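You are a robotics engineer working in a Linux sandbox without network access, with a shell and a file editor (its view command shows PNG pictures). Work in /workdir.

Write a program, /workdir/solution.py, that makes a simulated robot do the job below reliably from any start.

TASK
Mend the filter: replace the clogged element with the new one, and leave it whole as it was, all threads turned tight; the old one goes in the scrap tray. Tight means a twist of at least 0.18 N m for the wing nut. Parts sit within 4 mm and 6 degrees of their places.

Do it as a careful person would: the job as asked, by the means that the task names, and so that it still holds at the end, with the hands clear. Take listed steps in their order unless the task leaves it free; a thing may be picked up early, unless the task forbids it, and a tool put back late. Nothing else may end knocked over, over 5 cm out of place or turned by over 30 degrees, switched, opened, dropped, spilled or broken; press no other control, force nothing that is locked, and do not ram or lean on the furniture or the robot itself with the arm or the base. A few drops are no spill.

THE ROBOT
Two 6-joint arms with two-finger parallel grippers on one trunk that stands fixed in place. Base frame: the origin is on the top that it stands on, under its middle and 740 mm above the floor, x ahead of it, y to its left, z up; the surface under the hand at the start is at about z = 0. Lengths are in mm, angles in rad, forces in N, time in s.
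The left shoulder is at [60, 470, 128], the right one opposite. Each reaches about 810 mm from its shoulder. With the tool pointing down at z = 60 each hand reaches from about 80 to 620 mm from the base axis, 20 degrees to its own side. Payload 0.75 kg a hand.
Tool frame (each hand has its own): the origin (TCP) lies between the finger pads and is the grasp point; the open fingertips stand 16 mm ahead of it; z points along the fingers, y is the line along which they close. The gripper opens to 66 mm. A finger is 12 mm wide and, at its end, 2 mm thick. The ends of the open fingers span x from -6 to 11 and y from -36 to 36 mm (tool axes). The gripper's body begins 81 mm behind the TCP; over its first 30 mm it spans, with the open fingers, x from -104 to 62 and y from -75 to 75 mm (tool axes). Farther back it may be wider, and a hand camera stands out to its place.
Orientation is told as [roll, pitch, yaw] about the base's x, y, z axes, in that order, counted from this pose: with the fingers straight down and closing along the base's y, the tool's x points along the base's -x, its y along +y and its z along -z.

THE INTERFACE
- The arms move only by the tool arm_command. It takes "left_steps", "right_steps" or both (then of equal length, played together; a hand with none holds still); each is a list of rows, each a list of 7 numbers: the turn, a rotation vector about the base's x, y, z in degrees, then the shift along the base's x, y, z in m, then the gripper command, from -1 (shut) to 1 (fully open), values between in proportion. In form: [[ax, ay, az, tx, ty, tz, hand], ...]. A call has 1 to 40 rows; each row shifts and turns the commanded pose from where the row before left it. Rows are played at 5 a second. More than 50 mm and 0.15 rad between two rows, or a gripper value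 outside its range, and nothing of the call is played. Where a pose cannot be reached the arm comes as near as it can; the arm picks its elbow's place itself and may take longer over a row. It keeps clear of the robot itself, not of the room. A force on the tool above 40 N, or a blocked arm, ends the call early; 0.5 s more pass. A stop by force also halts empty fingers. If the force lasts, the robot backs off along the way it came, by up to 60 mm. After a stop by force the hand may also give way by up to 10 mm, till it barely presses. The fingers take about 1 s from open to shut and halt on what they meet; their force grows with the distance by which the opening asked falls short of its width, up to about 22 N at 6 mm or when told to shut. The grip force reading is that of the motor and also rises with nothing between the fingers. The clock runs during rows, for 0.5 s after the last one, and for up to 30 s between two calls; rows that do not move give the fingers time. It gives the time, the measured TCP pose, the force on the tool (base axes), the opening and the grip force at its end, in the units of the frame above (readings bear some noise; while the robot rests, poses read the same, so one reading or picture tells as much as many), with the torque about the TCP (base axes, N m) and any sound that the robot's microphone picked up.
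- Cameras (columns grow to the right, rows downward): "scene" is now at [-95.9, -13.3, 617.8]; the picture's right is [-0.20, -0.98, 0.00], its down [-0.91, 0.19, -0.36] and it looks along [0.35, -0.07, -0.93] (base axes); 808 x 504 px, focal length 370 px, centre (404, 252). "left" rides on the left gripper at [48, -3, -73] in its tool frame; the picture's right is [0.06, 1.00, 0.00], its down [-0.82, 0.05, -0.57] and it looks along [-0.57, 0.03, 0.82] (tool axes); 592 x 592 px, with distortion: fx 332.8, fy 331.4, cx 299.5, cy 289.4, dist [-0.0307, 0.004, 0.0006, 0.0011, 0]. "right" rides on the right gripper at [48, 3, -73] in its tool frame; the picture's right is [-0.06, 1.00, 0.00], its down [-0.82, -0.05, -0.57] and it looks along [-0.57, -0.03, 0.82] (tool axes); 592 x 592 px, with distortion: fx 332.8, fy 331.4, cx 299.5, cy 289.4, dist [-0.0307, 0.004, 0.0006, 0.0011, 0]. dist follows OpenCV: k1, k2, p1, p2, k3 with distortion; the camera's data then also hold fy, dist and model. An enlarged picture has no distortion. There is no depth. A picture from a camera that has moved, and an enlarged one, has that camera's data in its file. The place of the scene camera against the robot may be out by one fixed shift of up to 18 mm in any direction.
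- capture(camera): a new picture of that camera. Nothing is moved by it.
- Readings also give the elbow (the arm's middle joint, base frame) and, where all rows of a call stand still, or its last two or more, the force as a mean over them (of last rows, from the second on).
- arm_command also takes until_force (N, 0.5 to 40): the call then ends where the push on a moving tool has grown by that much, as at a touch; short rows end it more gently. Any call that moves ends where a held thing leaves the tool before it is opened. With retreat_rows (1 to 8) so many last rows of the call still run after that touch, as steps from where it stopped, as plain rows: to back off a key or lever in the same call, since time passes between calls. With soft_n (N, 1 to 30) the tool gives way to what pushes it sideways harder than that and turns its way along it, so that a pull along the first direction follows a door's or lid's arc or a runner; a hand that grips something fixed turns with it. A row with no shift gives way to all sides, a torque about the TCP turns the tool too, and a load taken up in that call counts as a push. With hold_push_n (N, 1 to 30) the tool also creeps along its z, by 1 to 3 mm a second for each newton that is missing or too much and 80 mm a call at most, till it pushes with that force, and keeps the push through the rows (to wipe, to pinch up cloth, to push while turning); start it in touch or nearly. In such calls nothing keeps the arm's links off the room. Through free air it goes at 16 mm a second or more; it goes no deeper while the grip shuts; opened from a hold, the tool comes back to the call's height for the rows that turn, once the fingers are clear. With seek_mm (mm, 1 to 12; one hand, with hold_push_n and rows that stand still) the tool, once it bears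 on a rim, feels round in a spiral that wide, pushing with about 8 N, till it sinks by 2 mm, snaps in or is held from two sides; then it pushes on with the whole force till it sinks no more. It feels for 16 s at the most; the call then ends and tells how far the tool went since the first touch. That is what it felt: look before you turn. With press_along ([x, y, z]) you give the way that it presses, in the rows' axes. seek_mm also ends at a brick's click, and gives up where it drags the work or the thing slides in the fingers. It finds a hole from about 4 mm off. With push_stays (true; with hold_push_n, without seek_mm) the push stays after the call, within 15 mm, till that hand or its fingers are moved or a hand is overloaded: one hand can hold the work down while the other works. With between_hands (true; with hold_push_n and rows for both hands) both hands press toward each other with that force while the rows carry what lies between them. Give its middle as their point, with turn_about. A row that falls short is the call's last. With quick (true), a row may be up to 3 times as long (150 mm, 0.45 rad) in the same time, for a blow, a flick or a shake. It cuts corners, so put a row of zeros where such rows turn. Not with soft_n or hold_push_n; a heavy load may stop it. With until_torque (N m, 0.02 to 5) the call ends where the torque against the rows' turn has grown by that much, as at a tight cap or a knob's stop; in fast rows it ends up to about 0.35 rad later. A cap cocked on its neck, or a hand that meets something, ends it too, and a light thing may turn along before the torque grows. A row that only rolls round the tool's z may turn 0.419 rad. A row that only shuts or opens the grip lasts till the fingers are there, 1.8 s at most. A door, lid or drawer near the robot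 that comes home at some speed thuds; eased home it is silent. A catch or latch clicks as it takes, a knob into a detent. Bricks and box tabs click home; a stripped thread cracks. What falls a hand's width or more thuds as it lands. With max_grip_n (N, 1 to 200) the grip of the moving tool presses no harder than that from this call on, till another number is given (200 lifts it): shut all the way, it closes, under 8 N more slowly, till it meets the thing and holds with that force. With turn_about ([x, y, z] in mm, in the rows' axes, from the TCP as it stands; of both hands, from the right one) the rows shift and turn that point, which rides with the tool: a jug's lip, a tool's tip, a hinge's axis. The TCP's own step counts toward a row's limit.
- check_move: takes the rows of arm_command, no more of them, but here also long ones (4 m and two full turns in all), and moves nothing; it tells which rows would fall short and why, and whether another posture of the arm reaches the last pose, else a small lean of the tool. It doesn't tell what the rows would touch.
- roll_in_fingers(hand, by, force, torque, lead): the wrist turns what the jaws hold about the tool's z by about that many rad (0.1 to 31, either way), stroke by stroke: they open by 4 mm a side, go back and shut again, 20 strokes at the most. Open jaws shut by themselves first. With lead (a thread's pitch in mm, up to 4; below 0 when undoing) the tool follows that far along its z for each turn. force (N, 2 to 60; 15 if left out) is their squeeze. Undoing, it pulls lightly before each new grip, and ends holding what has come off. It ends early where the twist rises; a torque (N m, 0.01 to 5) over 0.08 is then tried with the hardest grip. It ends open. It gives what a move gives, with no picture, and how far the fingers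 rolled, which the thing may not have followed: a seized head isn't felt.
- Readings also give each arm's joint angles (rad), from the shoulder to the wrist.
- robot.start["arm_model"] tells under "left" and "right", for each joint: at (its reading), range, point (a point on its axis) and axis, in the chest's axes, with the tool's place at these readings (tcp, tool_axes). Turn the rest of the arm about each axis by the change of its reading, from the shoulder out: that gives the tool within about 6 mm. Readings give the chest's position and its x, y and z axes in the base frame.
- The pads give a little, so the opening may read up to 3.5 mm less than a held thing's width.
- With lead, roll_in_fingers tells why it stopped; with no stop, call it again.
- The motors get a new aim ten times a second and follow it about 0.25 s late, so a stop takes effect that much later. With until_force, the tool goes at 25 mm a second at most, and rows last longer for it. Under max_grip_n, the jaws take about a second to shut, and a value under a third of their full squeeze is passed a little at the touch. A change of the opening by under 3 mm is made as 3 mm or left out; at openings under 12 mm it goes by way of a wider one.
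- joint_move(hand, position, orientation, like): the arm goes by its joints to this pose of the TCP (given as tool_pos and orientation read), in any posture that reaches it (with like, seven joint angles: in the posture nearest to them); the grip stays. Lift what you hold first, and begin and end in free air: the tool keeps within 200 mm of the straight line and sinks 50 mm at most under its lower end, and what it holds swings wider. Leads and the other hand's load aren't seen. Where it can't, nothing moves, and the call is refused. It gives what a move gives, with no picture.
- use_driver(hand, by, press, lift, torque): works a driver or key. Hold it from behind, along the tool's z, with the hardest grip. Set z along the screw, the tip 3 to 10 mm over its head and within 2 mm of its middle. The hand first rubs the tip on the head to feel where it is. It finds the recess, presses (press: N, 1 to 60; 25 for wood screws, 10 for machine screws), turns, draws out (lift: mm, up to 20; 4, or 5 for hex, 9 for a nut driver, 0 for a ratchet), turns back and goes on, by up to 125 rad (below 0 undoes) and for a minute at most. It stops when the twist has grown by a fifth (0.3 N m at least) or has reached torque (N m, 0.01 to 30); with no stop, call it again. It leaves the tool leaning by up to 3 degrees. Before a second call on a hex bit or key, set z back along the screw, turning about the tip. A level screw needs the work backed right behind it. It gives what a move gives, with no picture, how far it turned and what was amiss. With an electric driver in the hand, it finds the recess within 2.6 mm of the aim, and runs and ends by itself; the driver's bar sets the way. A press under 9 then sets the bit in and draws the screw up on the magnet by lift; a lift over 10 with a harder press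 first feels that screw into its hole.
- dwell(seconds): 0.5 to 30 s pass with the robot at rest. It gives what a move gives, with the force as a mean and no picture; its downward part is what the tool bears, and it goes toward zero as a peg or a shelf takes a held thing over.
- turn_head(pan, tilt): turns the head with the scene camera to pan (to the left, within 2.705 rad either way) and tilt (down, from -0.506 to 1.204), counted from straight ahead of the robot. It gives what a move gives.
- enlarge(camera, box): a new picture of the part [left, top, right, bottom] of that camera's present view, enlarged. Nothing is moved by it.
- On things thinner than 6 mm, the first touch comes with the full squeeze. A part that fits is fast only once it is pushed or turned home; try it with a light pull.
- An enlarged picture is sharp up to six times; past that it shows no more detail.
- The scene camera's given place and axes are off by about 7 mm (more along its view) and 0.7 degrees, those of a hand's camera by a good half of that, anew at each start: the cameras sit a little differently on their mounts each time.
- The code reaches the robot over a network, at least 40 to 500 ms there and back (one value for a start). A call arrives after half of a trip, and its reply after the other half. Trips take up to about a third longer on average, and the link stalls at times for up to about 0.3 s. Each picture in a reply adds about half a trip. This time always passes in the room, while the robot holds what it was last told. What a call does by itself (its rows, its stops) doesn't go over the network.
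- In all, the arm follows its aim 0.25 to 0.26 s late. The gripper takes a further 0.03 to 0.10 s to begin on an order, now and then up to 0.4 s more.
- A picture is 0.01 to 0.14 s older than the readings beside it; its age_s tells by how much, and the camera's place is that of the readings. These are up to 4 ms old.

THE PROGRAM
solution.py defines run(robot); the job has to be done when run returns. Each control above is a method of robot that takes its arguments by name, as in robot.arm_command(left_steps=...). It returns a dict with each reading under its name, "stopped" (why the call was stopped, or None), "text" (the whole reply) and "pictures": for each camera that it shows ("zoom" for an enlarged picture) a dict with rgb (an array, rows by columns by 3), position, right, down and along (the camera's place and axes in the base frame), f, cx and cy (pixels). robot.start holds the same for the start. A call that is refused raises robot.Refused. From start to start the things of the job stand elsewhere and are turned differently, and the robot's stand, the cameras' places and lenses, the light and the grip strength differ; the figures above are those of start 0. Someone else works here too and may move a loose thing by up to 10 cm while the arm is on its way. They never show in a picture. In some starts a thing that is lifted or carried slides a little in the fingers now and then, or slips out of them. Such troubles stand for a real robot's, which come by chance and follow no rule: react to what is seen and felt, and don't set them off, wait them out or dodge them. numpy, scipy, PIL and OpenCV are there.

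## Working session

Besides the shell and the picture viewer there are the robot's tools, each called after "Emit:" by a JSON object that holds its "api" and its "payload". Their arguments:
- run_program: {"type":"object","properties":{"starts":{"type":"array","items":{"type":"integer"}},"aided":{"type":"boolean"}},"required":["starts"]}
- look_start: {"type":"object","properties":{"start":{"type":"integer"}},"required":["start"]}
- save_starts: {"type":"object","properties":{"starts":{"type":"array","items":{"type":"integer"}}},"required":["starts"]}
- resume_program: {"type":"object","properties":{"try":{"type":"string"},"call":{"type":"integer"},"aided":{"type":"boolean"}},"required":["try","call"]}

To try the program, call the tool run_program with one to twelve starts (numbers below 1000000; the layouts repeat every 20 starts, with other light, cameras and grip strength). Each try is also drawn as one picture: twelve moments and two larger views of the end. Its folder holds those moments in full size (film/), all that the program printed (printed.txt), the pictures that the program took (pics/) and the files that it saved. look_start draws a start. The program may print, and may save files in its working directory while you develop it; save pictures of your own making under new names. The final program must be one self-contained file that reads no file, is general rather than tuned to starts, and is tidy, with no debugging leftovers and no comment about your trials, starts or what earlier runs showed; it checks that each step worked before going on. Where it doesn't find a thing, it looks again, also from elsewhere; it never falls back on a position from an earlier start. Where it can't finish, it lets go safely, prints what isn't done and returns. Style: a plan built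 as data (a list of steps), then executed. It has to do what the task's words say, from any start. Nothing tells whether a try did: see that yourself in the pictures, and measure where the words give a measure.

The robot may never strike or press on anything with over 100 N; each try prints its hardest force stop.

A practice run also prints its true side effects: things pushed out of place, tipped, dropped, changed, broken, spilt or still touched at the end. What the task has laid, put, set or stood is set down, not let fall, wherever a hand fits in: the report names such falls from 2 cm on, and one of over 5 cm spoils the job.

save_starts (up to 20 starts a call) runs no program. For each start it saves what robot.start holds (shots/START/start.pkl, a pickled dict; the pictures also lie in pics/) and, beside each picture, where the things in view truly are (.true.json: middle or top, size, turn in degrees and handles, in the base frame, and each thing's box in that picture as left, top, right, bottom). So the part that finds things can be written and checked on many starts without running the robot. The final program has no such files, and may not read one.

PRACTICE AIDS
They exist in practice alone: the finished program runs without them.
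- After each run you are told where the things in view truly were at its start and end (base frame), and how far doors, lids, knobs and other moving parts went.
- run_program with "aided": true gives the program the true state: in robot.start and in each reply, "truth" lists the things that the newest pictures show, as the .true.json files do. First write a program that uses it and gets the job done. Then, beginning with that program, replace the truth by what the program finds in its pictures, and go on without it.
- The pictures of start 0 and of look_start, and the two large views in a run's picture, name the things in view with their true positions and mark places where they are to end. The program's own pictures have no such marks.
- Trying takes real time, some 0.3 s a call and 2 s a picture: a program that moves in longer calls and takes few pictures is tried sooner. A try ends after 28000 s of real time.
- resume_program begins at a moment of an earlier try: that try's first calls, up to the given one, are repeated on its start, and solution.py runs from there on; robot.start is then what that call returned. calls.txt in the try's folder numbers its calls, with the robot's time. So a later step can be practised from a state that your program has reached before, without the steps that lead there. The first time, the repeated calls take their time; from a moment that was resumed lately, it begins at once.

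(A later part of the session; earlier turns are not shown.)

```bash
cd /workdir && cat src/30_vision.py src/40_arm.py
```

```text
# ---------------------------------------------------------------- pictures

TABLE_GREEN = np.array([80.0, 117.0, 91.0])
PLAIN_COLOURS = ("cream", "steel", "brown")
FAIR_SHARE, GOOD_SHARE, SURE_SHARE = 0.45, 0.55, 0.72


def ramp(value, low, high):
    return np.clip((value - low) / (high - low), 0, 1)


def shade(rgb, colour):
    """How much white-balanced pixels look like a colour, from 0 to 1."""
    r, g, b = np.moveaxis(rgb + 5.0, -1, 0)
    top = np.maximum(np.maximum(r, g), b)
    greyness = np.minimum(np.minimum(r, g), b) / top
    if colour == "green":
        return ramp(g / r, 1.12, 1.32) * ramp(g / b, 1.0, 1.14) * ramp(g, 18, 34)
    if colour == "blue":
        return ramp(b / r, 1.2, 1.55) * ramp(b / g, 0.95, 1.15) * ramp(b, 20, 40)
    if colour in ("yellow", "cream"):
        return ramp(g / b, 1.4, 1.8) * ramp(r / g, 0.85, 1.0) * ramp(r / g, 2.1, 1.7) * ramp(r, 25, 50)
    if colour == "brass":
        return ramp(g / b, 1.2, 1.55) * ramp(r / g, 0.76, 0.9) * ramp(r / g, 2.1, 1.7) * ramp(r, 8, 16)
    if colour == "bore":
        return ramp(top, 110, 55)
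    if colour == "brown":
        return ramp(r / g, 1.02, 1.12) * ramp(r / g, 1.8, 1.5) * ramp(g / b, 2.1, 1.7) * ramp(r, 14, 26) * ramp(r, 150, 110)
    if colour == "grime":
        return ramp(r / g, 1.0, 1.12) * ramp(r / g, 2.7, 2.2) * ramp(g / b, 3.0, 2.3) * ramp(top, 160, 120)
    if colour == "red":
        return ramp(r / g, 1.7, 2.3) * ramp(g / b, 1.7, 1.3) * ramp(r, 30, 60)
    if colour == "light":
        return ramp(greyness, 0.7, 0.84) * ramp(top, 65, 115)
    if colour == "paper":
        return ramp(greyness, 0.68, 0.8) * ramp(top, 128, 162)
    if colour == "steel":
        return ramp(greyness, 0.72, 0.85) * ramp(top, 45, 75)
    if colour == "coil":
        return ramp(greyness, 0.72, 0.85)
    if colour == "dark":
        return ramp(top, 120, 85) * (1 - shade(rgb, "green")) * (1 - shade(rgb, "blue")) * (1 - shade(rgb, "yellow"))
    if colour == "black":
        return ramp(top, 55, 32)
    if colour == "paint":
        return np.maximum(ramp(b / r, 1.1, 1.45) * ramp(b / g, 0.95, 1.12) * ramp(b, 14, 28), 0.3 * shade(rgb, "light"))
    raise ValueError(colour)


def white_balance(rgb, last_gains):
    """Gains that give the table its usual green; the last ones if too little of it shows."""
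    pixels = cv2.blur(rgb, (5, 5))[::4, ::4].reshape(-1, 3).astype(float)
    r, g, b = pixels.T
    table = pixels[(g > 1.18 * r) & (g > 1.03 * b) & (g > 45)]
    if len(table) < 0.04 * len(pixels):
        return np.array(last_gains)
    lit = table[table[:, 1] >= np.percentile(table[:, 1], 30)]
    return TABLE_GREEN / np.median(lit, axis=0)


class View:
    """A picture with its camera."""

    def __init__(self, picture, gains=(1.0, 1.0, 1.0)):
        rgb = np.asarray(picture["rgb"])
        self.f = picture["f"]
        self.centre = np.array([picture["cx"], picture["cy"]]) - 0.5
        if picture.get("dist") is not None:
            lens = np.array([[self.f, 0, self.centre[0]], [0, picture["fy"], self.centre[1]], [0, 0, 1]])
            ideal = lens.copy()
            ideal[1, 1] = self.f
            rgb = cv2.undistort(rgb, lens, np.array(picture["dist"], float), None, ideal)
        self.gains = white_balance(rgb, gains)
        self.rgb = (cv2.GaussianBlur(rgb.astype(np.float32), (0, 0), 0.7) * self.gains).astype(np.float32)
        self.size = np.array(rgb.shape[1::-1])
        axes = np.array([picture["right"], picture["down"], picture["along"]]).T
        self.camera = Pose(Rotation.from_matrix(axes).as_matrix(), picture["position"])

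    def taken_from(self, camera):
        view = copy.copy(self)
        view.camera = camera
        return view

    def project(self, points):
        local = self.camera.inv(points)
        return self.centre + self.f * local[..., :2] / np.maximum(local[..., 2:], 5.0)

    def rays(self, pixels):
        flat = (np.asarray(pixels, float) - self.centre) / self.f
        return np.concatenate([flat, np.ones_like(flat[..., :1])], axis=-1) @ self.camera.R.T

    def at_height(self, pixels, z):
        rays = self.rays(pixels)
        return self.camera.p + rays * (z - self.camera.p[2]) / rays[..., 2:]

    def shows(self, pixels, margin=0):
        return np.all((pixels >= margin) & (pixels <= self.size - 1 - margin), axis=-1)

    def sample(self, pixels):
        pixels = pixels.astype(np.float32)
        return cv2.remap(self.rgb, pixels[..., 0], pixels[..., 1], cv2.INTER_LINEAR, borderMode=cv2.BORDER_REPLICATE)


# ---------------------------------------------------------------- fitting shapes to pictures

def paint(view, bodies):
    """Draws bodies, given as (solids, pose), far to near. Returns the picture of solid numbers and the outlines."""
    drawn = []
    for number, (solids, pose) in enumerate(bodies):
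        for solid in solids:
            world = pose(solid.points)
            a, b, c = world[:3]
            if view.camera.inv(world)[:, 2].min() < 8 or solid.facing * np.cross(b - a, c - b) @ (view.camera.p - a) < 0:
                continue
            pixels = view.project(world)
            hull = cv2.convexHull(pixels.astype(np.float32), returnPoints=False)[:, 0]
            drawn.append((number, solid, hull, pixels[hull]))
    labels = np.full(view.size[::-1], -1, np.int32)
    for label, (_, _, _, outline) in enumerate(drawn):
        cv2.fillConvexPoly(labels, np.round(np.clip(outline, -8000, 8000) * 8).astype(np.int32), label, shift=3)
    return labels, drawn


def outline_points(view, bodies, own, spacing=3.0):
    """Points on the visible colour borders of body number own: places on it, outward normals, colours."""
    labels, drawn = paint(view, bodies)
    colours = np.array([solid.colour for _, solid, _, _ in drawn] + [""])
    found = []
    for label, (number, solid, hull, outline) in enumerate(drawn):
        if number != own or not solid.weight:
            continue
        sides = np.roll(outline, -1, axis=0) - outline
        lengths = np.linalg.norm(sides, axis=1) + 1e-9
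        ends = np.cumsum(lengths)
        marks = np.arange(spacing / 2, ends[-1], max(spacing, ends[-1] / 250))
        side = np.searchsorted(ends, marks)
        share = (1 - (ends[side] - marks) / lengths[side])[:, None]
        places = solid.points[hull[side]] * (1 - share) + solid.points[np.roll(hull, -1)[side]] * share
        normals = sides[side, ::-1] * [1, -1] / lengths[side, None]
        pixels = view.project(bodies[own][1](places))
        keep = view.shows(pixels, 6)
        places, normals, pixels = places[keep], normals[keep], pixels[keep]
        inner, outer = (labels[tuple(np.round(pixels + k * normals).astype(int).T[::-1])] for k in (-1.5, 3.5))
        keep = (inner == label) & (outer < label) & (colours[outer] != solid.colour)
        if keep.any():
            found.append((solid, places[keep], normals[keep]))
    return found


def find_borders(view, pixels, normals, colour, reach):
    """Along each normal, the offset in pixels at which the colour ends, and how clearly it does."""
    steps = np.arange(-reach - 4, reach + 5)
    profile = view.sample(pixels[:, None] + steps[:, None] * normals[:, None])
    member = shade(profile, colour)
    middle = np.arange(4, len(steps) - 4)
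    drop = sum(member[:, middle - k] - member[:, middle + k] for k in (1, 2, 3)) / 3
    change = np.linalg.norm(profile[:, middle - 1] - profile[:, middle + 1], axis=2)
    if reach <= 6 and colour in PLAIN_COLOURS:
        contrast = change / (np.linalg.norm(profile[:, middle - 1], axis=2) + 30)
        drop = np.maximum(drop, 0.6 * member[:, middle - 2] * ramp(contrast, 0.03, 0.2))
    change /= change.max(axis=1, keepdims=True) + 1e-6
    best = np.argmax(drop * (0.7 + 0.3 * change) - 0.25 * (steps[middle] / reach) ** 2, axis=1)
    rows = np.arange(len(pixels))
    window = profile[rows[:, None], best[:, None] + np.arange(1, 8)]
    contrast = window[:, 0] - window[:, -1]
    inside = np.einsum("nkc,nc->nk", window - window[:, -1:], contrast) / (np.sum(contrast ** 2, 1)[:, None] + 1e-6)
    return steps[middle][best] + np.clip(inside.sum(axis=1) - 3.5, -2, 2), drop[rows, best]


def fit(view, bodies, own, slack, pivot=(0, 0, 0), reaches=(18, 13, 9, 6, 4, 3, 3)):
    """Moves body number own onto its borders in the picture.

    slack: how far it may be off, as (shift x, y, z in mm, turn x, y, z in degrees) about the pivot on it.
    Returns its pose and the share of its outline that the picture bears out.
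    """
    bodies = list(bodies)
    solids, first = bodies[own]
    pose, share = first, 0.0
    stiffness = 1 / (np.array(slack, float) * np.repeat([1, np.pi / 180], 3)) ** 2
    for reach in reaches:
        bodies[own] = (solids, pose)
        groups = outline_points(view, bodies, own)
        if sum(len(places) for _, places, _ in groups) < 12:
            return pose, 0.0
        columns = []
        for solid, places, normals in groups:
            pixels = view.project(pose(places))
            offset, clear = find_borders(view, pixels, normals, solid.colour, reach)
            columns.append((places, normals, pixels + offset[:, None] * normals,
                            ramp(clear, 0.2, 0.5), np.full(len(places), solid.weight)))
        places, normals, targets, clear, weight = map(np.concatenate, zip(*columns))
        for _ in range(4):
            world, centre = pose(places), pose(pivot)
            local = view.camera.inv(world)
            miss = np.sum((targets - view.project(world)) * normals, axis=1)
            pull = np.column_stack([normals, -np.sum(normals * local[:, :2], axis=1) / local[:, 2]])
            pull = (pull * view.f / local[:, 2:]) @ view.camera.R.T
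            jacobian = np.hstack([pull, np.cross(world - centre, pull)])
            trust = 0.3 * weight * clear / (1 + (miss / (reach / 4)) ** 2) / max(1.0, reach / 4) ** 2
            moved = np.r_[centre - first(pivot), rotvec(pose.R @ first.R.T)]
            step = np.linalg.solve((jacobian.T * trust) @ jacobian + np.diag(stiffness),
                                   (jacobian.T * trust) @ miss - stiffness * moved)
            pose = pose.turned(rot(step[3:]), centre).shifted(step[:3])
        share = np.sum(weight * clear * (np.abs(miss) < 1.5)) / np.sum(weight)
    return pose, share


def sweep(view, bodies, own, radius):
    """Slides a body's outline over the picture. Returns the best shift in pixels and its score from 0 to 1."""
    groups = outline_points(view, bodies, own, spacing=6.0)
    if not groups:
        return np.zeros(2), 0.0
    scale, span = 2, int(radius / 2) + 1
    small = cv2.GaussianBlur(cv2.resize(view.rgb, None, fx=1 / scale, fy=1 / scale, interpolation=cv2.INTER_AREA), (0, 0), 0.6)
    border, maps = span + 3, {}
    score, total = np.zeros((2 * span + 1, 2 * span + 1), np.float32), 0.0
    for solid, places, normals in groups:
        if solid.colour not in maps:
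            maps[solid.colour] = np.pad(cv2.GaussianBlur(shade(small, solid.colour), (0, 0), 1.0), border)
        pixels = view.project(bodies[own][1](places)) / scale
        for sign in (1, -1):
            for u, v in np.round(pixels - sign * 2 * normals).astype(int) + border:
                score += sign * solid.weight * maps[solid.colour][v - span:v + span + 1, u - span:u + span + 1]
        total += solid.weight * len(places)
    v, u = np.unravel_index(np.argmax(score), score.shape)
    return scale * np.array([u - span, v - span], float), score[v, u] / total


def best_of(finds, enough=np.inf):
    """Of (pose, share) pairs, the first with share enough, else the best."""
    best = (None, 0.0)
    for found in finds:
        if found[1] >= best[1]:
            best = found
        if best[1] > enough:
            break
    return best


def locate(view, bodies, own, starts, doubt, slack, pivot):
    """Looks for body number own within doubt mm of each start pose. Returns the best pose and its share."""
    bodies, found = list(bodies), []
    solids = bodies[own][0]
    for start in starts:
        bodies[own] = (solids, start)
        radius = doubt * view.f / max(view.camera.inv(start(pivot))[2], 40)
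        shift, score = sweep(view, bodies, own, min(radius, 200))
        centre = view.project(start(pivot))
        turned = start.turned(swing(view.rays(centre), view.rays(centre + shift)), view.camera.p)
        found.append((score, Pose(start.R, turned(pivot) - start.R @ pivot)))
    fits = []
    for _, pose in sorted(found, key=lambda entry: -entry[0])[:3]:
        bodies[own] = (solids, pose)
        fits.append(fit(view, bodies, own, slack, pivot))
    return best_of(fits)


def coils_shown(view, pose):
    """How clearly the side of a spring at a pose is striped by its coils, from 0 to 1."""
    x, y, _ = pose.inv(view.camera.p)
    angles, heights = np.meshgrid(np.arctan2(y, x) + np.linspace(-0.4, 0.4, 9), np.linspace(2, 14, 48))
    side = np.dstack([12 * np.cos(angles), 12 * np.sin(angles), heights])
    light = np.log(view.sample(view.project(pose(side))).sum(axis=2).mean(axis=1) + 30)
    return ramp(np.median(np.abs(light - gaussian_filter1d(light, 5))), 0.1, 0.22)


def covered(view, bodies, margin):
    """Where the picture shows one of the bodies, or is within a margin of pixels of it."""
    return cv2.dilate((paint(view, bodies)[0] >= 0).astype(np.uint8), np.ones((2 * margin + 1,) * 2)) > 0


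def patches(view, colour, left_out):
    """The middle and the area of each patch of a colour."""
    mask = ((shade(view.rgb, colour) > 0.5) & ~left_out).astype(np.uint8)
    mask = cv2.morphologyEx(mask, cv2.MORPH_CLOSE, np.ones((3, 3)))
    outlines = cv2.findContours(mask, cv2.RETR_EXTERNAL, cv2.CHAIN_APPROX_SIMPLE)[0]
    moments = [cv2.moments(cv2.convexHull(outline)) for outline in outlines]
    return [(np.array([m["m10"], m["m01"]]) / m["m00"], m["m00"]) for m in moments if m["m00"] > 20]


def picture_area(view, points):
    return cv2.contourArea(cv2.convexHull(view.project(points).astype(np.float32)))


def open_share(view, bodies, own):
    """How much of body number own the picture shows."""
    labels, drawn = paint(view, bodies)
    solids, pose = bodies[own]
    shown = np.isin(labels, [label for label, entry in enumerate(drawn) if entry[0] == own])
    return shown.sum() / picture_area(view, pose(all_points(solids)))


def likely_places(view, shape, colour, known):
    """Places on the table where a patch of the colour that is no known body has about the size of the shape."""
    points, found = all_points(shape), []
    green = cv2.erode((shade(view.rgb, "green") > 0.5).astype(np.uint8), np.ones((7, 7)))
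    if not green.any():
        return []
    table, middle = cv2.convexHull(cv2.findNonZero(green)), (points.min(axis=0) + points.max(axis=0)) / 2
    for pixel, area in patches(view, colour, covered(view, known, 3)):
        place = view.at_height(pixel, middle[2]) - middle
        if view.rays(pixel)[2] < -0.2 and cv2.pointPolygonTest(table, view.project(place).tolist(), False) > 0:
            ratio = area / picture_area(view, points + place)
            if 0.15 < ratio < 2.2:
                found.append((abs(np.log(ratio / 0.85)), place))
    return [place for _, place in sorted(found, key=lambda entry: entry[0])]


def box_around(view, points, margin, least):
    """A box of the picture's own proportions that holds the points and a margin in pixels."""
    pixels = np.clip(view.project(points), 0, view.size)
    low, high = pixels.min(axis=0) - margin, pixels.max(axis=0) + margin
    size = view.size * np.clip(((high - low) / view.size).max(), least, 0.98)
    corner = np.clip((low + high - size) / 2, 0, view.size - size)
    return [int(x) for x in np.r_[corner, corner + size]]


# ---------------------------------------------------------------- arms

JOINTS = [0, 1, 3, 4, 5, 6]
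DEAD_BAND = np.array([5.3, 13.0, 8.0, 1.0, 1.0, 6.0]) / 1000
SAG = np.array([0.0, -17.0, -10.0, 0.0, -1.0, 0.0]) / 1000
FULL_OPENING = 66.0
ROLL_LIMIT = 2.95
LEAST_BEND = 0.42


class Trouble(Exception):
    """Something did not work, and may be tried again."""


class Link:
    """The robot, with the newest of all its readings."""

    def __init__(self, robot):
        self.robot, self.state = robot, dict(robot.start)

    def call(self, control, **arguments):
        try:
            reply = getattr(self.robot, control)(**arguments)
        except self.robot.Refused as refusal:
            raise Trouble(f"{control} was refused: {refusal}") from refusal
        self.state.update(reply)
        return reply

    def picture(self, camera, box=None):
        if box is None:
            return self.call("capture", camera=camera)["pictures"][camera]
        return self.call("enlarge", camera=camera, box=box)["pictures"]["zoom"]


class Arm:
    """One arm. Its joints sag and trail their command by a dead band, which every move makes up for."""

    def __init__(self, link, side):
        self.link, self.side = link, side
        model, chest = link.state["arm_model"][side], np.array(link.state["chest position"])
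        self.zero = np.array(model["at"])[JOINTS]
        self.limits = np.array(model["range"])[JOINTS]
        self.limits[2, 0] = 0.15
        self.pivots = np.array(model["point"])[JOINTS] + chest
        self.axes = np.array([unit(axis) for axis in np.array(model["axis"])[JOINTS]])
        self.tool_zero = Pose(rot(rotvec(np.array(model["tool_axes"]).T)), np.array(model["tcp"]) + chest)
        self.shoulder = self.pivots[1]
        self.inwards = -np.sign(self.shoulder[1])
        self.roll_sign = np.sign(self.axes[5] @ -self.tool_zero.z)
        self.sag = SAG.copy()
        self.command, self.command_known = self.joints + self.sag, False
        self.grip = 1.0

    def reading(self, name):
        return np.array(self.link.state[f"{self.side}_{name}"], float)

    @property
    def read_pose(self):
        turn = Rotation.from_euler("xyz", self.reading("orientation")).as_matrix()
        return Pose(turn @ FINGERS_DOWN, self.reading("tool_pos"))

    @property
    def opening(self):
        return float(self.reading("opening"))

    @property
    def twist(self):
        """The torque against a clockwise turn, with the wrist's own friction in it."""
        return float(self.reading("moment")[2])

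    @property
    def joints(self):
        return self.inverse(self.read_pose, self.reading("joint angles")[JOINTS])[0]

    def bearing(self, place):
        return np.arctan2(place[1] - self.shoulder[1], place[0] - self.shoulder[0])

    def reach_to(self, place):
        return apart(place, self.shoulder)

    def forward(self, joints):
        """The tool's pose and its Jacobian."""
        chain, axes, pivots = Pose(), [], []
        for axis, pivot, turn in zip(self.axes, self.pivots, rot(self.axes * (joints - self.zero)[:, None])):
            axes.append(chain.R @ axis)
            pivots.append(chain(pivot))
            chain = chain @ Pose(turn, pivot - turn @ pivot)
        tool = chain @ self.tool_zero
        return tool, np.vstack([np.cross(axes, tool.p - np.array(pivots)).T, np.array(axes).T])

    def inverse(self, pose, joints):
        """Joint angles near the given ones for a pose, and whether they reach it; the place goes before the turn."""
        joints, scale = np.array(joints, float), np.repeat([1.0, 60.0], 3)
        low, high = self.limits.T
        for _ in range(25):
            tool, jacobian = self.forward(joints)
            miss = np.r_[pose.p - tool.p, rotvec(pose.R @ tool.R.T)] * scale
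            if np.abs(miss).max() < 0.01:
                return joints, True
            jacobian = jacobian * scale[:, None]
            for _ in range(2):
                step = np.linalg.solve(jacobian.T @ jacobian + 4 * np.eye(6), jacobian.T @ miss)
                jacobian = jacobian * ~((joints <= low) & (step < 0) | (joints >= high) & (step > 0))
            joints = np.clip(joints + step / max(1, np.abs(step).max() / 0.4), low, high)
        return joints, False

    def joints_for(self, pose, joints):
        """Joint angles near the given ones that bring the TCP to a pose's place, turned as nearly as can be."""
        joints = self.inverse(pose, joints)[0]
        if np.linalg.norm(self.forward(joints)[0].p - pose.p) > 8:
            raise Trouble("the arm does not reach so far")
        return joints

    def posture(self, pose):
        """Joint angles with the elbow up for a pose, and whether they reach it with elbow and wrist bent."""
        seed = np.array([self.bearing(pose.p) * np.sign(self.axes[0][2]), 0.2, 1.2, 0.0, 1.7, 0.0])
        tool = self.forward(seed)[0]
        twist = Pose(tool.R.T @ swing(pose.z, tool.z) @ pose.R).yaw
        seed[5] = np.clip(-twist * self.roll_sign, -ROLL_LIMIT, ROLL_LIMIT)
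        joints, reached = self.inverse(pose, seed)
        room = np.minimum(joints - self.limits[:, 0], self.limits[:, 1] - joints).min()
        return joints, reached and room > 0.06 and min(joints[2], joints[4]) > LEAST_BEND

    def send(self, commands, still=1, **options):
        """Plays one row for each joint command, and tells whether the call was stopped."""
        commands = [self.command] + list(commands)
        commands += commands[-1:] * still
        aims = [self.forward(command)[0] for command in commands]
        rows = [[float(x) for x in (*np.degrees(rotvec(b.R @ a.R.T)), *((b.p - a.p) / 1000), self.grip)]
                for a, b in zip(aims, aims[1:])]
        for first in range(0, len(rows), 40):
            reply = self.link.call("arm_command", **{self.side + "_steps": rows[first:first + 40]}, **options)
            self.command = commands[:first + 41][-1]
            if reply["stopped"] or "out of reach" in reply["text"] or "hold_push_n" in options:
                self.command, self.command_known = self.joints + self.sag / 2, False
                if "on the row's line" in (reply["stopped"] or ""):
                    here = self.forward(self.command)[0].p
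                    self.command = commands[np.argmin([np.linalg.norm(aim.p - here) for aim in aims])]
                return True
        return False

    def follow(self, path, free=True, **options):
        """Takes the joints along a path; in free air it learns how far they sag."""
        last, command, commands = self.joints, self.command, []
        way, run = np.zeros(6), np.zeros(6)
        for joints in path:
            step = np.where(np.abs(joints - last) > 0.0008, joints - last, 0.0)
            run = np.where(step * way < 0, 0.0, run) + np.abs(step)
            way = np.where(step != 0, np.sign(step), way)
            command = np.where(step != 0, joints + self.sag + DEAD_BAND * way, command)
            last = last + step
            commands.append(command)
        stopped = self.send(self.in_short_rows(commands), **options)
        if free and not stopped:
            shortfall = np.clip(last - self.joints, -0.01, 0.01)
            self.sag = np.clip(self.sag + 0.5 * shortfall * (run > 0.002), SAG - 0.025, SAG + 0.025)
        return stopped

    def in_short_rows(self, commands):
        rows, last = [], self.command
        for command in commands:
            a, b = self.forward(last)[0], self.forward(command)[0]
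            count = int(max(np.linalg.norm(b.p - a.p) / 45, np.linalg.norm(rotvec(b.R @ a.R.T)) / 0.14)) + 1
            rows += [last + (command - last) * (k + 1) / count for k in range(count)]
            last = command
        return rows

    def through(self, postures, step=30.0, **options):
        """Moves the TCP along straight lines from posture to posture."""
        path, start = [], self.joints
        for end in postures:
            a, b = self.forward(start)[0], self.forward(end)[0]
            turn = max(np.linalg.norm(rotvec(b.R @ a.R.T)), abs(end[5] - start[5]) / 2)
            count = int(np.ceil(max(np.linalg.norm(b.p - a.p) / step, turn / 0.12, 1)))
            for share in np.arange(1, count + 1) / count:
                blend = start + share * (end - start)
                path.append(self.joints_for(Pose(self.forward(blend)[0].R, a.p + share * (b.p - a.p)), blend))
            start = end
        return self.follow(path, **options)

    def jump(self, joints):
        """Goes by the joints to a posture in free air, after which the command is known exactly."""
        aim = self.forward(joints + self.sag)[0]
        angles = Rotation.from_matrix(aim.R @ FINGERS_DOWN).as_euler("xyz")
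        reply = self.link.call("joint_move", hand=self.side, position=aim.p.tolist(), orientation=angles.tolist(),
                               like=np.insert(joints, 2, 0.0).tolist())
        self.command_known = not reply["stopped"]
        self.command = (joints if self.command_known else self.joints) + self.sag

    def make_command_known(self):
        if not self.command_known:
            self.jump(self.joints)

    def relax(self):
        """Leaves each joint where it is, with its command in the middle of its dead band."""
        self.send([self.joints + self.sag], still=0)

    def roll(self, by, rate=0.4, **options):
        """Turns the last joint alone; by > 0 is counter-clockwise seen from above."""
        by, start, goal = by * self.roll_sign, self.command, self.command.copy()
        goal[5] = np.clip(self.joints[5] + by + DEAD_BAND[5] * np.sign(by), -ROLL_LIMIT - 0.05, ROLL_LIMIT + 0.05)
        count = int(abs(goal[5] - start[5]) / rate) + 1
        return self.send([start + (goal - start) * (k + 1) / count for k in range(count)], **options)

    def turn_on(self, by):
        """Takes the last joint's command a little farther, whatever holds the joint back."""
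        return self.send([self.command + np.eye(6)[5] * by * self.roll_sign], still=3)

    def set_opening(self, opening, **options):
        self.grip = 2 * min(opening, FULL_OPENING) / FULL_OPENING - 1
        self.send([], still=2, **options)
```

```bash
cd /workdir && cat src/50_hand.py src/60_bench.py | head -c 29500
```

```text
@lru_cache
def hand_points(opening):
    """Points on the gripper, what is mounted on it and the wrist, in the tool's frame."""
    fingers = [block(np.linspace(*xs, 3), (-opening / 2 - y, opening / 2 + y), [z]) for xs, y, z in (
        ((-6, 11), 3, 16), ((-16, 13), 13, -5), ((-26, 15), 23, -25), ((-35, 25), 33, -55))]
    rail = block((-35, 0, 30), np.linspace(-75, 75, 10), (-81, -111))
    bracket = [block([x], (-23, 0, 23), [z]) for x, z in ((-52, -90), (-70, -81), (-88, -93), (-106, -105), (-100, -135))]
    camera = block((44, 62), (-12, 12), (-66, -90))
    return np.vstack(fingers + bracket + [rail, camera, lathe((40, -150), (55, -200), (55, -240), sides=10)])


FINGERTIPS = hand_points(FULL_OPENING)[:6]
TIP_ROOM = 3.0
MOST_PIXELS_A_MM = 5.0


def tool_pose(place, yaw, lean=0.0):
    """Fingers down with the camera looking towards yaw; a lean swings the fingertips that way too."""
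    return Pose(rot(UP * yaw) @ rot([0, -np.radians(lean), 0]) @ FINGERS_DOWN, place)


class Hand(Arm):
    """An arm with its camera, and what the pictures have told about the errors of its readings."""

    def __init__(self, link, side):
        super().__init__(link, side)
        self.wide = View(link.state["pictures"][side])
        self.lens, self.lens_share = self.read_pose.inv @ self.wide.camera, 0.0
        self.gains = self.wide.gains
        self.skew, self.offset = np.eye(3), np.zeros(3)
        self.held, self.gripped, self.in_hand, self.lean = None, None, None, 0
        self.knows_filter = self.resting = False

    # -------- where it is

    def skew_at(self, place):
        heading = rot(UP * self.bearing(place))
        return heading @ self.skew @ heading.T

    @property
    def pose(self):
        read = self.read_pose
        return Pose(self.skew_at(read.p) @ read.R, read.p + self.offset)

    def as_read(self, pose):
        return Pose(self.skew_at(pose.p - self.offset).T @ pose.R, pose.p - self.offset)

    def correct(self, move):
        """Takes note that the tool truly is at move @ pose."""
        true, read = move @ self.pose, self.read_pose
        heading = rot(UP * self.bearing(read.p))
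        self.skew, self.offset = heading.T @ true.R @ read.R.T @ heading, true.p - read.p

    # -------- what it holds

    @property
    def load(self):
        """The pose of the held part."""
        return self.pose @ self.in_hand

    def outline(self, pose, loaded=True, opening=FULL_OPENING):
        """Points on the hand, on the forearm and on what is held, with the tool at a pose."""
        wrist = pose([0, 0, -200])
        forearm = wrist - UP * 45 + np.outer((50, 100), unit((self.shoulder - wrist) * LEVEL))
        load = [pose(self.in_hand(self.held.envelope))] if self.held and loaded else []
        return np.vstack([pose(hand_points(opening)), forearm] + load)

    def hold(self, part, gripped_at, lean):
        """Takes note of a part, which fingers shut across its axis set square, and of the lean to put it down with."""
        grip = gripped_at.inv @ part.pose
        if abs(grip.z[1]) < 0.5:
            grip = Pose(swing(grip.z, grip.z * [1, 0, 1]) @ grip.R, grip.p * [1, part.capsized, 1])
        self.gripped = self.in_hand = grip
        self.held, self.lean = part, lean
        part.place, part.retakes, part.misses = "hand", 0, []

    def see_load(self, view):
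        """Sees how far the held part has slid between the pads, and whether it has clearly tipped."""
        view, middle = view.taken_from(self.lens), self.held.middle
        bodies = [(self.held.shape, self.in_hand), (finger_shape(self.opening), Pose())]
        slid, share = locate(view, bodies, 0, [self.in_hand], 8, [3, 1, 3, 0.5, 0.5, 3], middle)
        if share < 0.85:
            starts = [self.gripped.turned(rot([0, tip, 0]), np.zeros(3)) for tip in (0, -0.2, 0.2)]
            tipped, tipped_share = locate(view, bodies, 0, starts, 8, [3, 1, 3, 1, 3, 3], middle)
            if tipped_share > share + 0.12:
                slid, share = tipped, tipped_share
        if share > GOOD_SHARE:
            self.in_hand = slid

    def holding_at(self, place):
        """The pose of the tool that has the held part upright with its foot at a place."""
        load = self.load
        return self.pose.turned(swing(load.z, UP), load.p).shifted(place - load.p)

    def laying(self, place, yaw):
        """The pose of the tool that has the held part on a place, or as near as the fingertips allow."""
        pose = tool_pose(np.zeros(3), yaw, self.lean)
        pose = pose.shifted(place - self.held.underside(pose @ self.in_hand))
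        return pose.shifted(UP * max(0.0, place[2] + TIP_ROOM - pose(FINGERTIPS)[:, 2].min()))

    # -------- short moves

    def go(self, goal, **options):
        """Moves straight to a pose nearby."""
        return self.through([self.joints_for(self.as_read(goal), self.joints)], **options)

    def settle(self, goal, across=0.8, along=2.0, tries=4, **options):
        """Moves to a pose nearby until it is there within so many mm across and along the vertical."""
        for _ in range(tries):
            miss = self.pose.p - goal.p
            turn = np.linalg.norm(rotvec(self.pose.R @ goal.R.T))
            if np.hypot(*miss[:2]) < across and abs(miss[2]) < along and turn < 0.025:
                break
            if self.go(goal, **options):
                raise Trouble("the hand met something on its way")

    def touch_down(self, goal):
        """Goes down to a pose, but not beyond a touch; tells whether it touched something."""
        for _ in range(6):
            before = self.pose.p[2]
            if not self.go(goal, step=2.5, free=False, until_force=6):
                return self.pose.p[2] > goal.p[2] + 4
            if before - self.pose.p[2] < 0.8:
                return True
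        return True

    def ease_to(self, goal, stride=6.0):
        """Goes up or down to a pose in short strides while the soft arm follows; tells whether it did to the end."""
        rise = goal.p[2] - self.pose.p[2]
        for left in np.linspace(rise, 0, int(abs(rise) / stride) + 2)[1:]:
            aim = goal.shifted(-UP * left)
            if self.go(aim, step=3, free=False) or (aim.p[2] - self.pose.p[2]) * np.sign(rise) > 5:
                return False
        return True

    # -------- its camera

    def view(self, box=None):
        view = View(self.link.picture(self.side, box), self.gains)
        view.camera, self.gains = self.pose @ self.lens, view.gains
        return view

    def look(self, points, margin, most_pixels_a_mm=MOST_PIXELS_A_MM):
        """An enlarged picture of some points and so many mm around them."""
        wide = self.wide.taken_from(self.pose @ self.lens)
        scale = wide.f / max(wide.camera.inv(points)[:, 2].mean(), 60)
        return self.view(box_around(wide, points, margin * scale + 12, max(0.42, scale / most_pixels_a_mm)))

    @property
    def bodies(self):
        """What rides in front of the camera: the held part, then the fingers."""
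        load = [(self.held.shape, self.load)] if self.held else []
        return load + [(finger_shape(self.opening), self.pose)]

    def find_lens(self):
        """Finds where the camera sits from how it sees the open fingers, until it has had a clear view of them."""
        if self.lens_share > 0.8:
            return
        view = self.look(self.pose(block((-20, 12), (-42, 42), (16, -5))), 6, np.inf)
        fingers, share = locate(view, self.bodies, 0, [self.pose], 12, [5, 5, 5, 0.4, 0.4, 0.4], np.array([0, 0, 16.0]))
        if share > max(self.lens_share, 0.4):
            self.lens, self.lens_share = fingers.inv @ view.camera, share


# ---------------------------------------------------------------- the parts

YAWS = np.radians(np.arange(0, 360, 15))
SMALL_LEANS = (0, 7, 14)
ALL_LEANS = (0, -7, 7, -14, 14, -21, 21, -28, 28)
WIDE_LEANS = (0, -14, 14, -28, 28, -42, 42)
TIP_FROM, TIP_TO = -44, 54
CAPSIZED = 127
SEAT_TOLERANCE = 2.5
BULGES = np.vstack([np.zeros(3), lathe((40, 0), (80, 0), (130, 0), sides=8), UP * 70, UP * 140])

Grip = namedtuple("Grip", "hand pose last_lean opening")


@dataclass(eq=False)
class Part:
    """A loose part of the filter.

    level counts the parts under it. top_grip (where it is width wide), side_grip (for when it has fallen over)
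    and hollow (where its bore begins) are heights above its foot. loose_shape is how it looks on the table.
    misses are places where a close look did not find it; retakes is how often to try for it after a fall into the tray.
    """
    name: str
    shape: list
    colour: str
    level: int
    seat: float
    radius: float
    height: float
    top_grip: float
    width: float
    side_grip: float
    hollow: float = 0.0
    rest_tilts: tuple = (0, 90)
    two_ended: bool = False
    winged: bool = False
    coiled: bool = False
    is_scrap: bool = False
    loose_shape: list = None
    place: str = None
    pose: Pose = None
    misses: list = field(default_factory=list)
    retakes: int = 0

    def __post_init__(self):
        self.loose_shape = self.loose_shape or self.shape

    @property
    def middle(self):
        return UP * self.height / 2

    @property
    def seated(self):
        return self.place == "filter" and abs(self.pose.p[2] - self.seat) < SEAT_TOLERANCE

    @property
    def fallen(self):
        return self.pose.tilt > 45

    @property
    def capsized(self):
        return self.pose.tilt > CAPSIZED

    @property
    def small(self):
        return self.height < 30

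    @property
    def yaws(self):
        return YAWS[:12] if self.winged else YAWS[:1]

    @property
    def envelope(self):
        return lathe((self.radius, 0), (self.radius, self.height), sides=12)

    def grip_point(self, pose):
        return pose(UP * (self.top_grip if pose.tilt < 45 else self.side_grip if pose.tilt < CAPSIZED else -2))

    def forget(self):
        self.place = self.pose = None

    def showing(self, foot):
        """Its shape without what is down in the filter's bowl, with its foot at a height."""
        sunk = BOWL_RIM - foot if self.radius < BOWL_RADIUS else 0.0
        return [replace(solid, points=np.maximum(solid.points, [-np.inf, -np.inf, sunk])) for solid in self.shape]

    def underside(self, pose):
        """The place under its middle, as low as its lowest point."""
        return np.r_[pose(self.middle)[:2], pose(all_points(self.shape))[:, 2].min()]

    def resting(self, place, yaw, tilt):
        """Its pose on a place, with its top tipped towards yaw."""
        pose = Pose(rot(UP * yaw) @ rot([0, np.radians(tilt), 0]))
        return pose.shifted(place - self.underside(pose))

    def rests(self, place):
        """Its poses on a place, in one group for each way of resting."""
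        return [[self.resting(place, yaw, tilt) for yaw in (YAWS if tilt % 180 else self.yaws)] for tilt in self.rest_tilts]

    def come_to_rest(self, pose, floor):
        """The pose at rest on a floor that is nearest to a pose."""
        if self.two_ended and pose.tilt > CAPSIZED:
            pose = pose @ Pose(FINGERS_DOWN, UP * self.height)
        rest = self.resting(UP * floor, pose.yaw, min(self.rest_tilts, key=lambda tilt: abs(tilt - pose.tilt)))
        return rest.shifted((self.grip_point(pose) - self.grip_point(rest)) * LEVEL)

    def least_opening(self, tool):
        x, y, z = tool.inv(self.pose(all_points(self.shape))).T
        between = np.abs(y[(np.abs(x) < 15) & (z < 18)])
        return min(FULL_OPENING, 2 * round(between.max()) + 10) if len(between) else FULL_OPENING

    def tool_poses(self, pose, lean, tight=False):
        """The poses of the tool that grip it, in a tight spot also askew; a nut yet to be put down may get any yaw."""
        point = self.grip_point(pose)
        if pose.tilt < 45:
            turns = (-90, 90, -60, 60, -120, 120) if tight else (-90, 90)
            yaws = pose.yaw + np.radians(turns) if self.winged and pose is self.pose else YAWS
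            return [tool_pose(point + UP * 0.12 * abs(lean), yaw, lean) for yaw in yaws]
        if pose.tilt > CAPSIZED:
            tools = [tool_pose(point, pose.yaw + yaw, lean) for yaw in YAWS]
            return [tool.shifted(tool.R[:, 1] * side * (self.radius - 2.5)) for tool in tools for side in (-1, 1)
                    if abs(tool.R[:, 1] @ pose.z) < 0.05 and tool.z @ pose.z > 0.7]
        if lean == TIP_FROM:
            turns = (0, 180) if self.two_ended else (0,)
        else:
            turns = range(0, 360, 180 if not self.small else 30 if tight else 90)
        tools = [tool_pose(point, pose.yaw + np.radians(turn), lean) for turn in turns]
        sunk = max(0.0, self.underside(pose)[2] + TIP_ROOM - tools[0](FINGERTIPS)[:, 2].min())
        return [tool.shifted(tool.z * sunk / tool.z[2]) for tool in tools]


def job_parts():
    """From the bottom of the filter up."""
    element = dict(level=0, seat=40, radius=27.5, height=66, top_grip=62, width=55.2, side_grip=33, two_ended=True)
    return {part.name: part for part in (
        Part("clogged element", element_shape("black", "brown", "black"), "grime", is_scrap=True,
             loose_shape=element_shape("grime", "grime", "black"), **element),
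        Part("new element", element_shape("yellow", "cream", "bore"), "yellow", **element),
        Part("spring", spring_shape(), "steel", level=1, seat=106, radius=14, height=16,
             top_grip=18.5, width=27.1, side_grip=8, two_ended=True, coiled=True, loose_shape=spring_shape(1)),
        Part("cover", cover_shape(), "blue", level=2, seat=76, radius=39, height=68,
             top_grip=70, width=32.5, side_grip=64, hollow=50, rest_tilts=(0, 90, 135, 180)),
        Part("wing nut", nut_shape(), "brass", level=3, seat=144, radius=22, height=24,
             top_grip=18.5, width=17.2, side_grip=16, rest_tilts=(0, 90, 119), winged=True))}


# ---------------------------------------------------------------- the bench

class Bench:
    """What stands where, as last seen, and the ways to get at it."""

    def __init__(self, link, hands):
        self.link, self.hands, self.parts = link, hands, job_parts()
        self.filter = self.tray = self.leaflet = self.overview = None
        self.head, self.scene_shift, self.gains = None, np.zeros(3), (1.0, 1.0, 1.0)
        self.bad_spots, self.failed_grips = [], []

    # -------- what is where

    def parts_on(self, *places, without=None):
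        return [part for part in self.parts.values() if part.place in places and part is not without]

    def seat_of(self, part):
        return self.filter.shifted(UP * part.seat)

    def goal_of(self, part):
        return self.tray.shifted(UP * TRAY_FLOOR) if part.is_scrap else self.seat_of(part)

    def is_on_stud(self, place):
        return apart(place, self.filter.p) < 20

    def note(self, part, pose):
        """Takes note that a part rests at about a pose."""
        middle = pose(part.middle)
        if self.is_on_stud(middle):
            part.place, part.pose = "filter", standing(self.filter.p + UP * pose.p[2], pose.yaw)
        elif np.all(np.abs(self.tray.inv(middle)[:2]) < (66, 71)):
            part.place, part.pose = "tray", part.come_to_rest(pose, TRAY_FLOOR)
        else:
            on_plate = np.all(np.abs(self.filter.inv(middle)[:2]) < (54, 74))
            part.place, part.pose = "table", part.come_to_rest(pose, PLATE_TOP * on_plate)

    def is_open(self, point, doubt):
        """Whether a loose thing can be at about a point, as that is neither in the filter nor behind the leaflet."""
        if self.filter is not None and min(apart(point, self.filter.p) - 45, room_among(BASE, self.filter.inv(point))) < -doubt:
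            return False
        return self.leaflet is None or BEHIND_LEAFLET.distance(self.leaflet.inv(point)) > -doubt

    def credit(self, part, view, pose, share):
        """The share of a part's fit on the table, with what else speaks for and against it."""
        if part.coiled and abs(pose.z[2]) < 0.7:
            share = 0.5 * share + 0.6 * coils_shown(view, pose)
        return share * self.is_open(pose(part.middle), 3) * ramp(abs(part.underside(pose)[2] - 3), 38, 16)

    def filter_shape(self, without=None):
        """The base with what sits on it; only the base and a seated cover are sure enough to measure by."""
        solids, top = list(BASE), BOWL_RIM
        for part in self.parts_on("filter", without=without):
            weight = 0.5 * (part.name == "cover" and part.seated)
            solids += placed(part.showing(part.pose.p[2]), self.filter.inv @ part.pose, weight)
            top = part.pose.p[2] + part.height
        return solids + stud_shape(top)

    def with_filter(self, part, pose):
        """Three bodies: the filter, a part on its stud, and the stud's end."""
        return [(self.filter_shape(without=part), self.filter), (part.showing(pose.p[2]), pose),
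                (stud_shape(pose.p[2] + part.height), self.filter)]

    def among_others(self, view, shape, pose):
        """A body with those that may hide it, from far to near, and its number."""
        bodies = [(part.loose_shape, part.pose) for part in self.parts_on("table") if part.loose_shape is not shape]
        bodies.append((shape, pose))
        if self.filter is not None:
            bodies.append((self.filter_shape(), self.filter))
        bodies.sort(key=lambda body: -apart(body[1].p, view.camera.p))
        return bodies, [solids is shape for solids, _ in bodies].index(True)

    def look_alikes(self, colour):
        """The known bodies that a search for a colour could take for a part."""
        bodies = [(part.shape, part.pose) for part in self.parts_on("table", "tray")]
        if self.filter is not None:
            bodies += [(self.filter_shape()[colour != "grime":], self.filter), (MAST_FOOT, standing(self.hands[0].offset))]
        return bodies + ([(LEAFLET, self.leaflet)] if colour == "steel" and self.leaflet is not None else [])

    # -------- searching; a camera is a function that gives a view, or with a box an enlarged one

    def turn_head(self, pan, tilt):
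        if self.head != (pan, tilt):
            self.link.call("turn_head", pan=pan, tilt=tilt)
            self.head = (pan, tilt)

    def scene_view(self, box=None):
        view = View(self.link.picture("scene", box), self.gains)
        view.camera, self.gains = view.camera.shifted(self.scene_shift), view.gains
        return view

    def search_table(self, camera, shape, colour, rests, marked=None, beyond=-np.inf, credit=None):
        """Yields (pose, share) for each place where a shape may be, in one of its groups of rest poses."""
        points, wide = all_points(shape), camera()
        middle, slack = points.mean(axis=0) * UP, [20, 20, 15 if self.filter is None else 4, 0.7, 0.7, 10]
        places = likely_places(wide, marked or shape, colour, self.look_alikes(colour))
        for place in [place for place in places if place[0] > beyond and self.is_open(place + middle, 12)][:5]:
            view = camera(box_around(wide, points + place, 24, 0.2))
            bodies, own = self.among_others(view, shape, standing(place))
            finds = [locate(view, bodies, own, [rest.shifted(place) for rest in group], 35, slack, middle) for group in rests]
            pose, share = best_of((pose, credit(view, pose, share) if credit else share) for pose, share in finds)
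            bodies[own] = (shape, pose)
            yield pose, share * ramp(open_share(view, bodies, own), 0.15, 0.5)

    def search_stud(self, camera, part):
        """Looks whether a part sits on the stud. Returns its pose there and its share."""
        view = camera(box_around(camera(), self.filter(all_points(BASE + stud_shape(0))), 24, 0.2))
        bodies = self.with_filter(part, self.seat_of(part))
        base = locate(view, bodies, 0, [self.filter], 20, [8, 8, 4, 0.7, 0.7, 2], UP * 70)[0]
        starts = [standing(self.seat_of(part).p + UP * rise, yaw) for yaw in part.yaws for rise in (0, 8)[:1 + part.winged]]
        return locate(view.taken_from(self.filter @ base.inv @ view.camera), bodies, 1, starts, 3,
                      [0.7, 0.7, 3, 1, 1, 15], part.middle)

    def search_part(self, camera, part):
        if len(self.parts_on("filter")) == part.level:
            yield self.search_stud(camera, part)
        for pose, share in self.search_table(camera, part.loose_shape, part.colour, part.rests(np.zeros(3)),
                                             credit=partial(self.credit, part)):
            yield pose, share * 0.8 ** sum(apart(pose(part.middle), miss) < 30 for miss in part.misses)

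    # -------- planning

    def tall_obstacles(self, hand):
        clouds = [MAST + hand.offset, ARM_FOOT + hand.shoulder * LEVEL + hand.offset]
        return [Solid(cloud) for cloud in clouds + ([] if self.leaflet is None else [self.leaflet(LEAFLET_FRAME)])]

    def obstacles(self, hand, part, at_stud=False):
        """Envelopes of all that a hand has to keep clear of while it deals with a part."""
        clouds = [self.filter(cloud) for cloud in FILTER_ENVELOPES] + [self.tray(wall) for wall in TRAY_WALLS]
        clouds += [other.pose(other.envelope) for other in self.parts_on("table", "tray", "filter", without=part)
                   if not (at_stud and other.place == "filter")]
        return [Solid(cloud) for cloud in clouds] + self.tall_obstacles(hand)

    def crossing(self, hand, goal):
        """Postures that take a hand to a pose, over the filter and what is on the table and around what is taller."""
        shares, obstacles, ways = np.linspace(0, 1, 13)[:, None], self.tall_obstacles(hand), []
        blends = hand.joints + shares * (hand.posture(hand.as_read(goal))[0] - hand.joints)
        turns = [hand.forward(blend)[0].R for blend in blends]
        for bulge in BULGES:
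            places = hand.pose.p + shares * (goal.p - hand.pose.p) + np.sin(np.pi * shares) * bulge
            points = np.array([hand.outline(Pose(turn, place)) for turn, place in zip(turns, places)])
            lack = (np.where(apart(points, self.filter.p) < 90, STUD_TOP + 20, 90) - points[..., 2]).max(axis=1)
            rises = maximum_filter1d(lack + places[:, 2], 3).clip(places[:, 2])[:, None] * UP - places * UP
            room = room_among(obstacles, points + rises[:, None]).min(axis=1)
            ways.append((np.linalg.norm(bulge) + np.sum(np.maximum(0, 25 - room) ** 2), places + rises))
            if ways[0][0] == 0:
                break
        for _, places in sorted(ways, key=lambda way: way[0]):
            with suppress(Trouble):
                return [hand.joints_for(Pose(turn, place - hand.offset), blend)
                        for turn, place, blend in zip(turns, places, blends)] + [blends[-1]]
        raise Trouble("the arm does not reach so far")

    def handiest(self, hand, part, poses, tight=False):
        """Of poses of the tool at one place, the one with most room for hand and arm: (cost, pose), or None."""
        if not poses or hand.reach_to(poses[0].p) > 580 + 4 * (180 - poses[0].tilt):
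            return None
        failed = [grip.pose for grip in self.failed_grips if grip.hand is hand and apart(grip.pose.p, poses[0].p) < 30]
        if len(failed) > 2:
            return None
        at_stud = self.is_on_stud(poses[0].p)
        lift = UP * (STUD_TOP + 14 - part.seat if at_stud else 80)
        obstacles, best = self.obstacles(hand, part, at_stud), (np.inf, None)
        for pose in poses:
            points = hand.outline(pose, loaded=False, opening=part.least_opening(pose) if tight else FULL_OPENING)
            room = room_among(obstacles, points)
            cost = max(0.0, 30 - room[pose.inv(points)[:, 2] < -20].min()) ** 2 / 15
            cost += 50 * (part.place != "hand" and abs(pose.R[:, 1] @ part.pose.z) > 0.7)
            cost += 25 * sum(abs(wrap(tried.yaw - pose.yaw)) < 0.6 for tried in failed)
            cost += 20 * max(0.0, 2 - room.min())
            if room.min() < (-4 if tight else 2) or points[:, 2].min() < 2 or cost >= best[0]:
                continue
            for goal in (pose.shifted(lift), pose):
                joints, reached = hand.posture(hand.as_read(goal))
                cost += abs(joints[5]) + 30 * max(0.0, 0.8 - joints[2]) if reached else np.inf
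            if cost < best[0]:
                best = (cost, pose)
        return best if best[1] else None

    def route(self, part, start, end, leans, tight=False):
        """The handiest grip on a part at one pose that also serves at another, if one is given; or None."""
        best = (np.inf, None)
        for lean in leans:
            for hand in self.hands:
                if 2 * abs(lean) < best[0]:
                    there = self.handiest(hand, part, part.tool_poses(end, lean)) if end else (0.0, None)
                    here = there and self.handiest(hand, part, part.tool_poses(start, lean, tight), tight)
                    if here and 2 * abs(lean) + here[0] + there[0] < best[0]:
                        opening = part.least_opening(here[1]) if tight else FULL_OPENING
                        best = (2 * abs(lean) + here[0] + there[0], Grip(hand, here[1], lean, opening))
        return best[1]

    def any_grip(self, part):
        return self.route(part, part.pose, None, ALL_LEANS) or self.route(part, part.pose, None, WIDE_LEANS, tight=True)

    def way_on(self, part, pose):
        """The grip that takes a standing part to its goal, or tips a fallen one up or a capsized one on its side."""
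        if pose.tilt < 45:
            return self.route(part, pose, self.goal_of(part), ALL_LEANS if part.is_scrap else SMALL_LEANS)
        lean = TIP_FROM if pose.tilt < CAPSIZED else TIP_TO + 90 - pose.tilt
        grip = self.route(part, pose, None, [lean])
        return grip and grip._replace(last_lean=min(TIP_TO, lean + pose.tilt))

    def free_spots(self, hand):
        """Yields bare places on the table for the part that a hand holds, the handiest first."""
        part, goal = hand.held, self.goal_of(hand.held).p
        spots = block(np.arange(-80, 520, 20), np.arange(-440, 441, 20), [0])
        room = room_among(self.obstacles(hand, part), spots + UP * 5) - part.radius
        pixels = self.overview.project(spots[:, None] + lathe((part.radius + 25, 0), (part.radius, 0), (8, 0), sides=16))
        free = np.all(self.overview.shows(pixels) & (shade(self.overview.sample(pixels), "green") > 0.3), axis=1)
        free &= (room > 35) & (hand.reach_to(spots) > 220) & (apart(spots, hand.offset) > 120)
        for place in self.bad_spots + [part.pose(part.middle)]:
            free &= apart(spots, place) > 80
        cost = apart(spots, self.filter.p) + 3 * np.maximum(0, 70 - room)
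        for user in {hand, hand if hand.reach_to(goal) < 560 else min(self.hands, key=lambda other: other.reach_to(goal))}:
            cost += np.maximum(0, user.reach_to(spots) - 380) ** 2 / 100
        while free.any():
            spot = spots[free][np.argmin(cost[free])]
            free &= apart(spots, spot) > 45
            yield spot

    def landing(self, hand, onward):
        """A free spot for the held part, with a way on from it if so asked, and the tool's pose there; or None."""
        part = hand.held

        def rest_after(pose):
            return part.come_to_rest(pose @ hand.in_hand, 0.0)

        for spot in self.free_spots(hand):
            poses = [hand.laying(spot, yaw) for yaw in YAWS]
            if onward and rest_after(poses[0]).tilt > 45:
                poses = [pose for pose in poses if self.way_on(part, rest_after(pose))]
            best = self.handiest(hand, part, poses)
            if best and (not onward or best[0] < 20 and self.way_on(part, rest_after(best[1]))):
                return spot, best[1]
        return None
```

```bash
cd /workdir && cat src/50_hand.py src/60_bench.py | tail -c +29501
```

```text
(no output)
```

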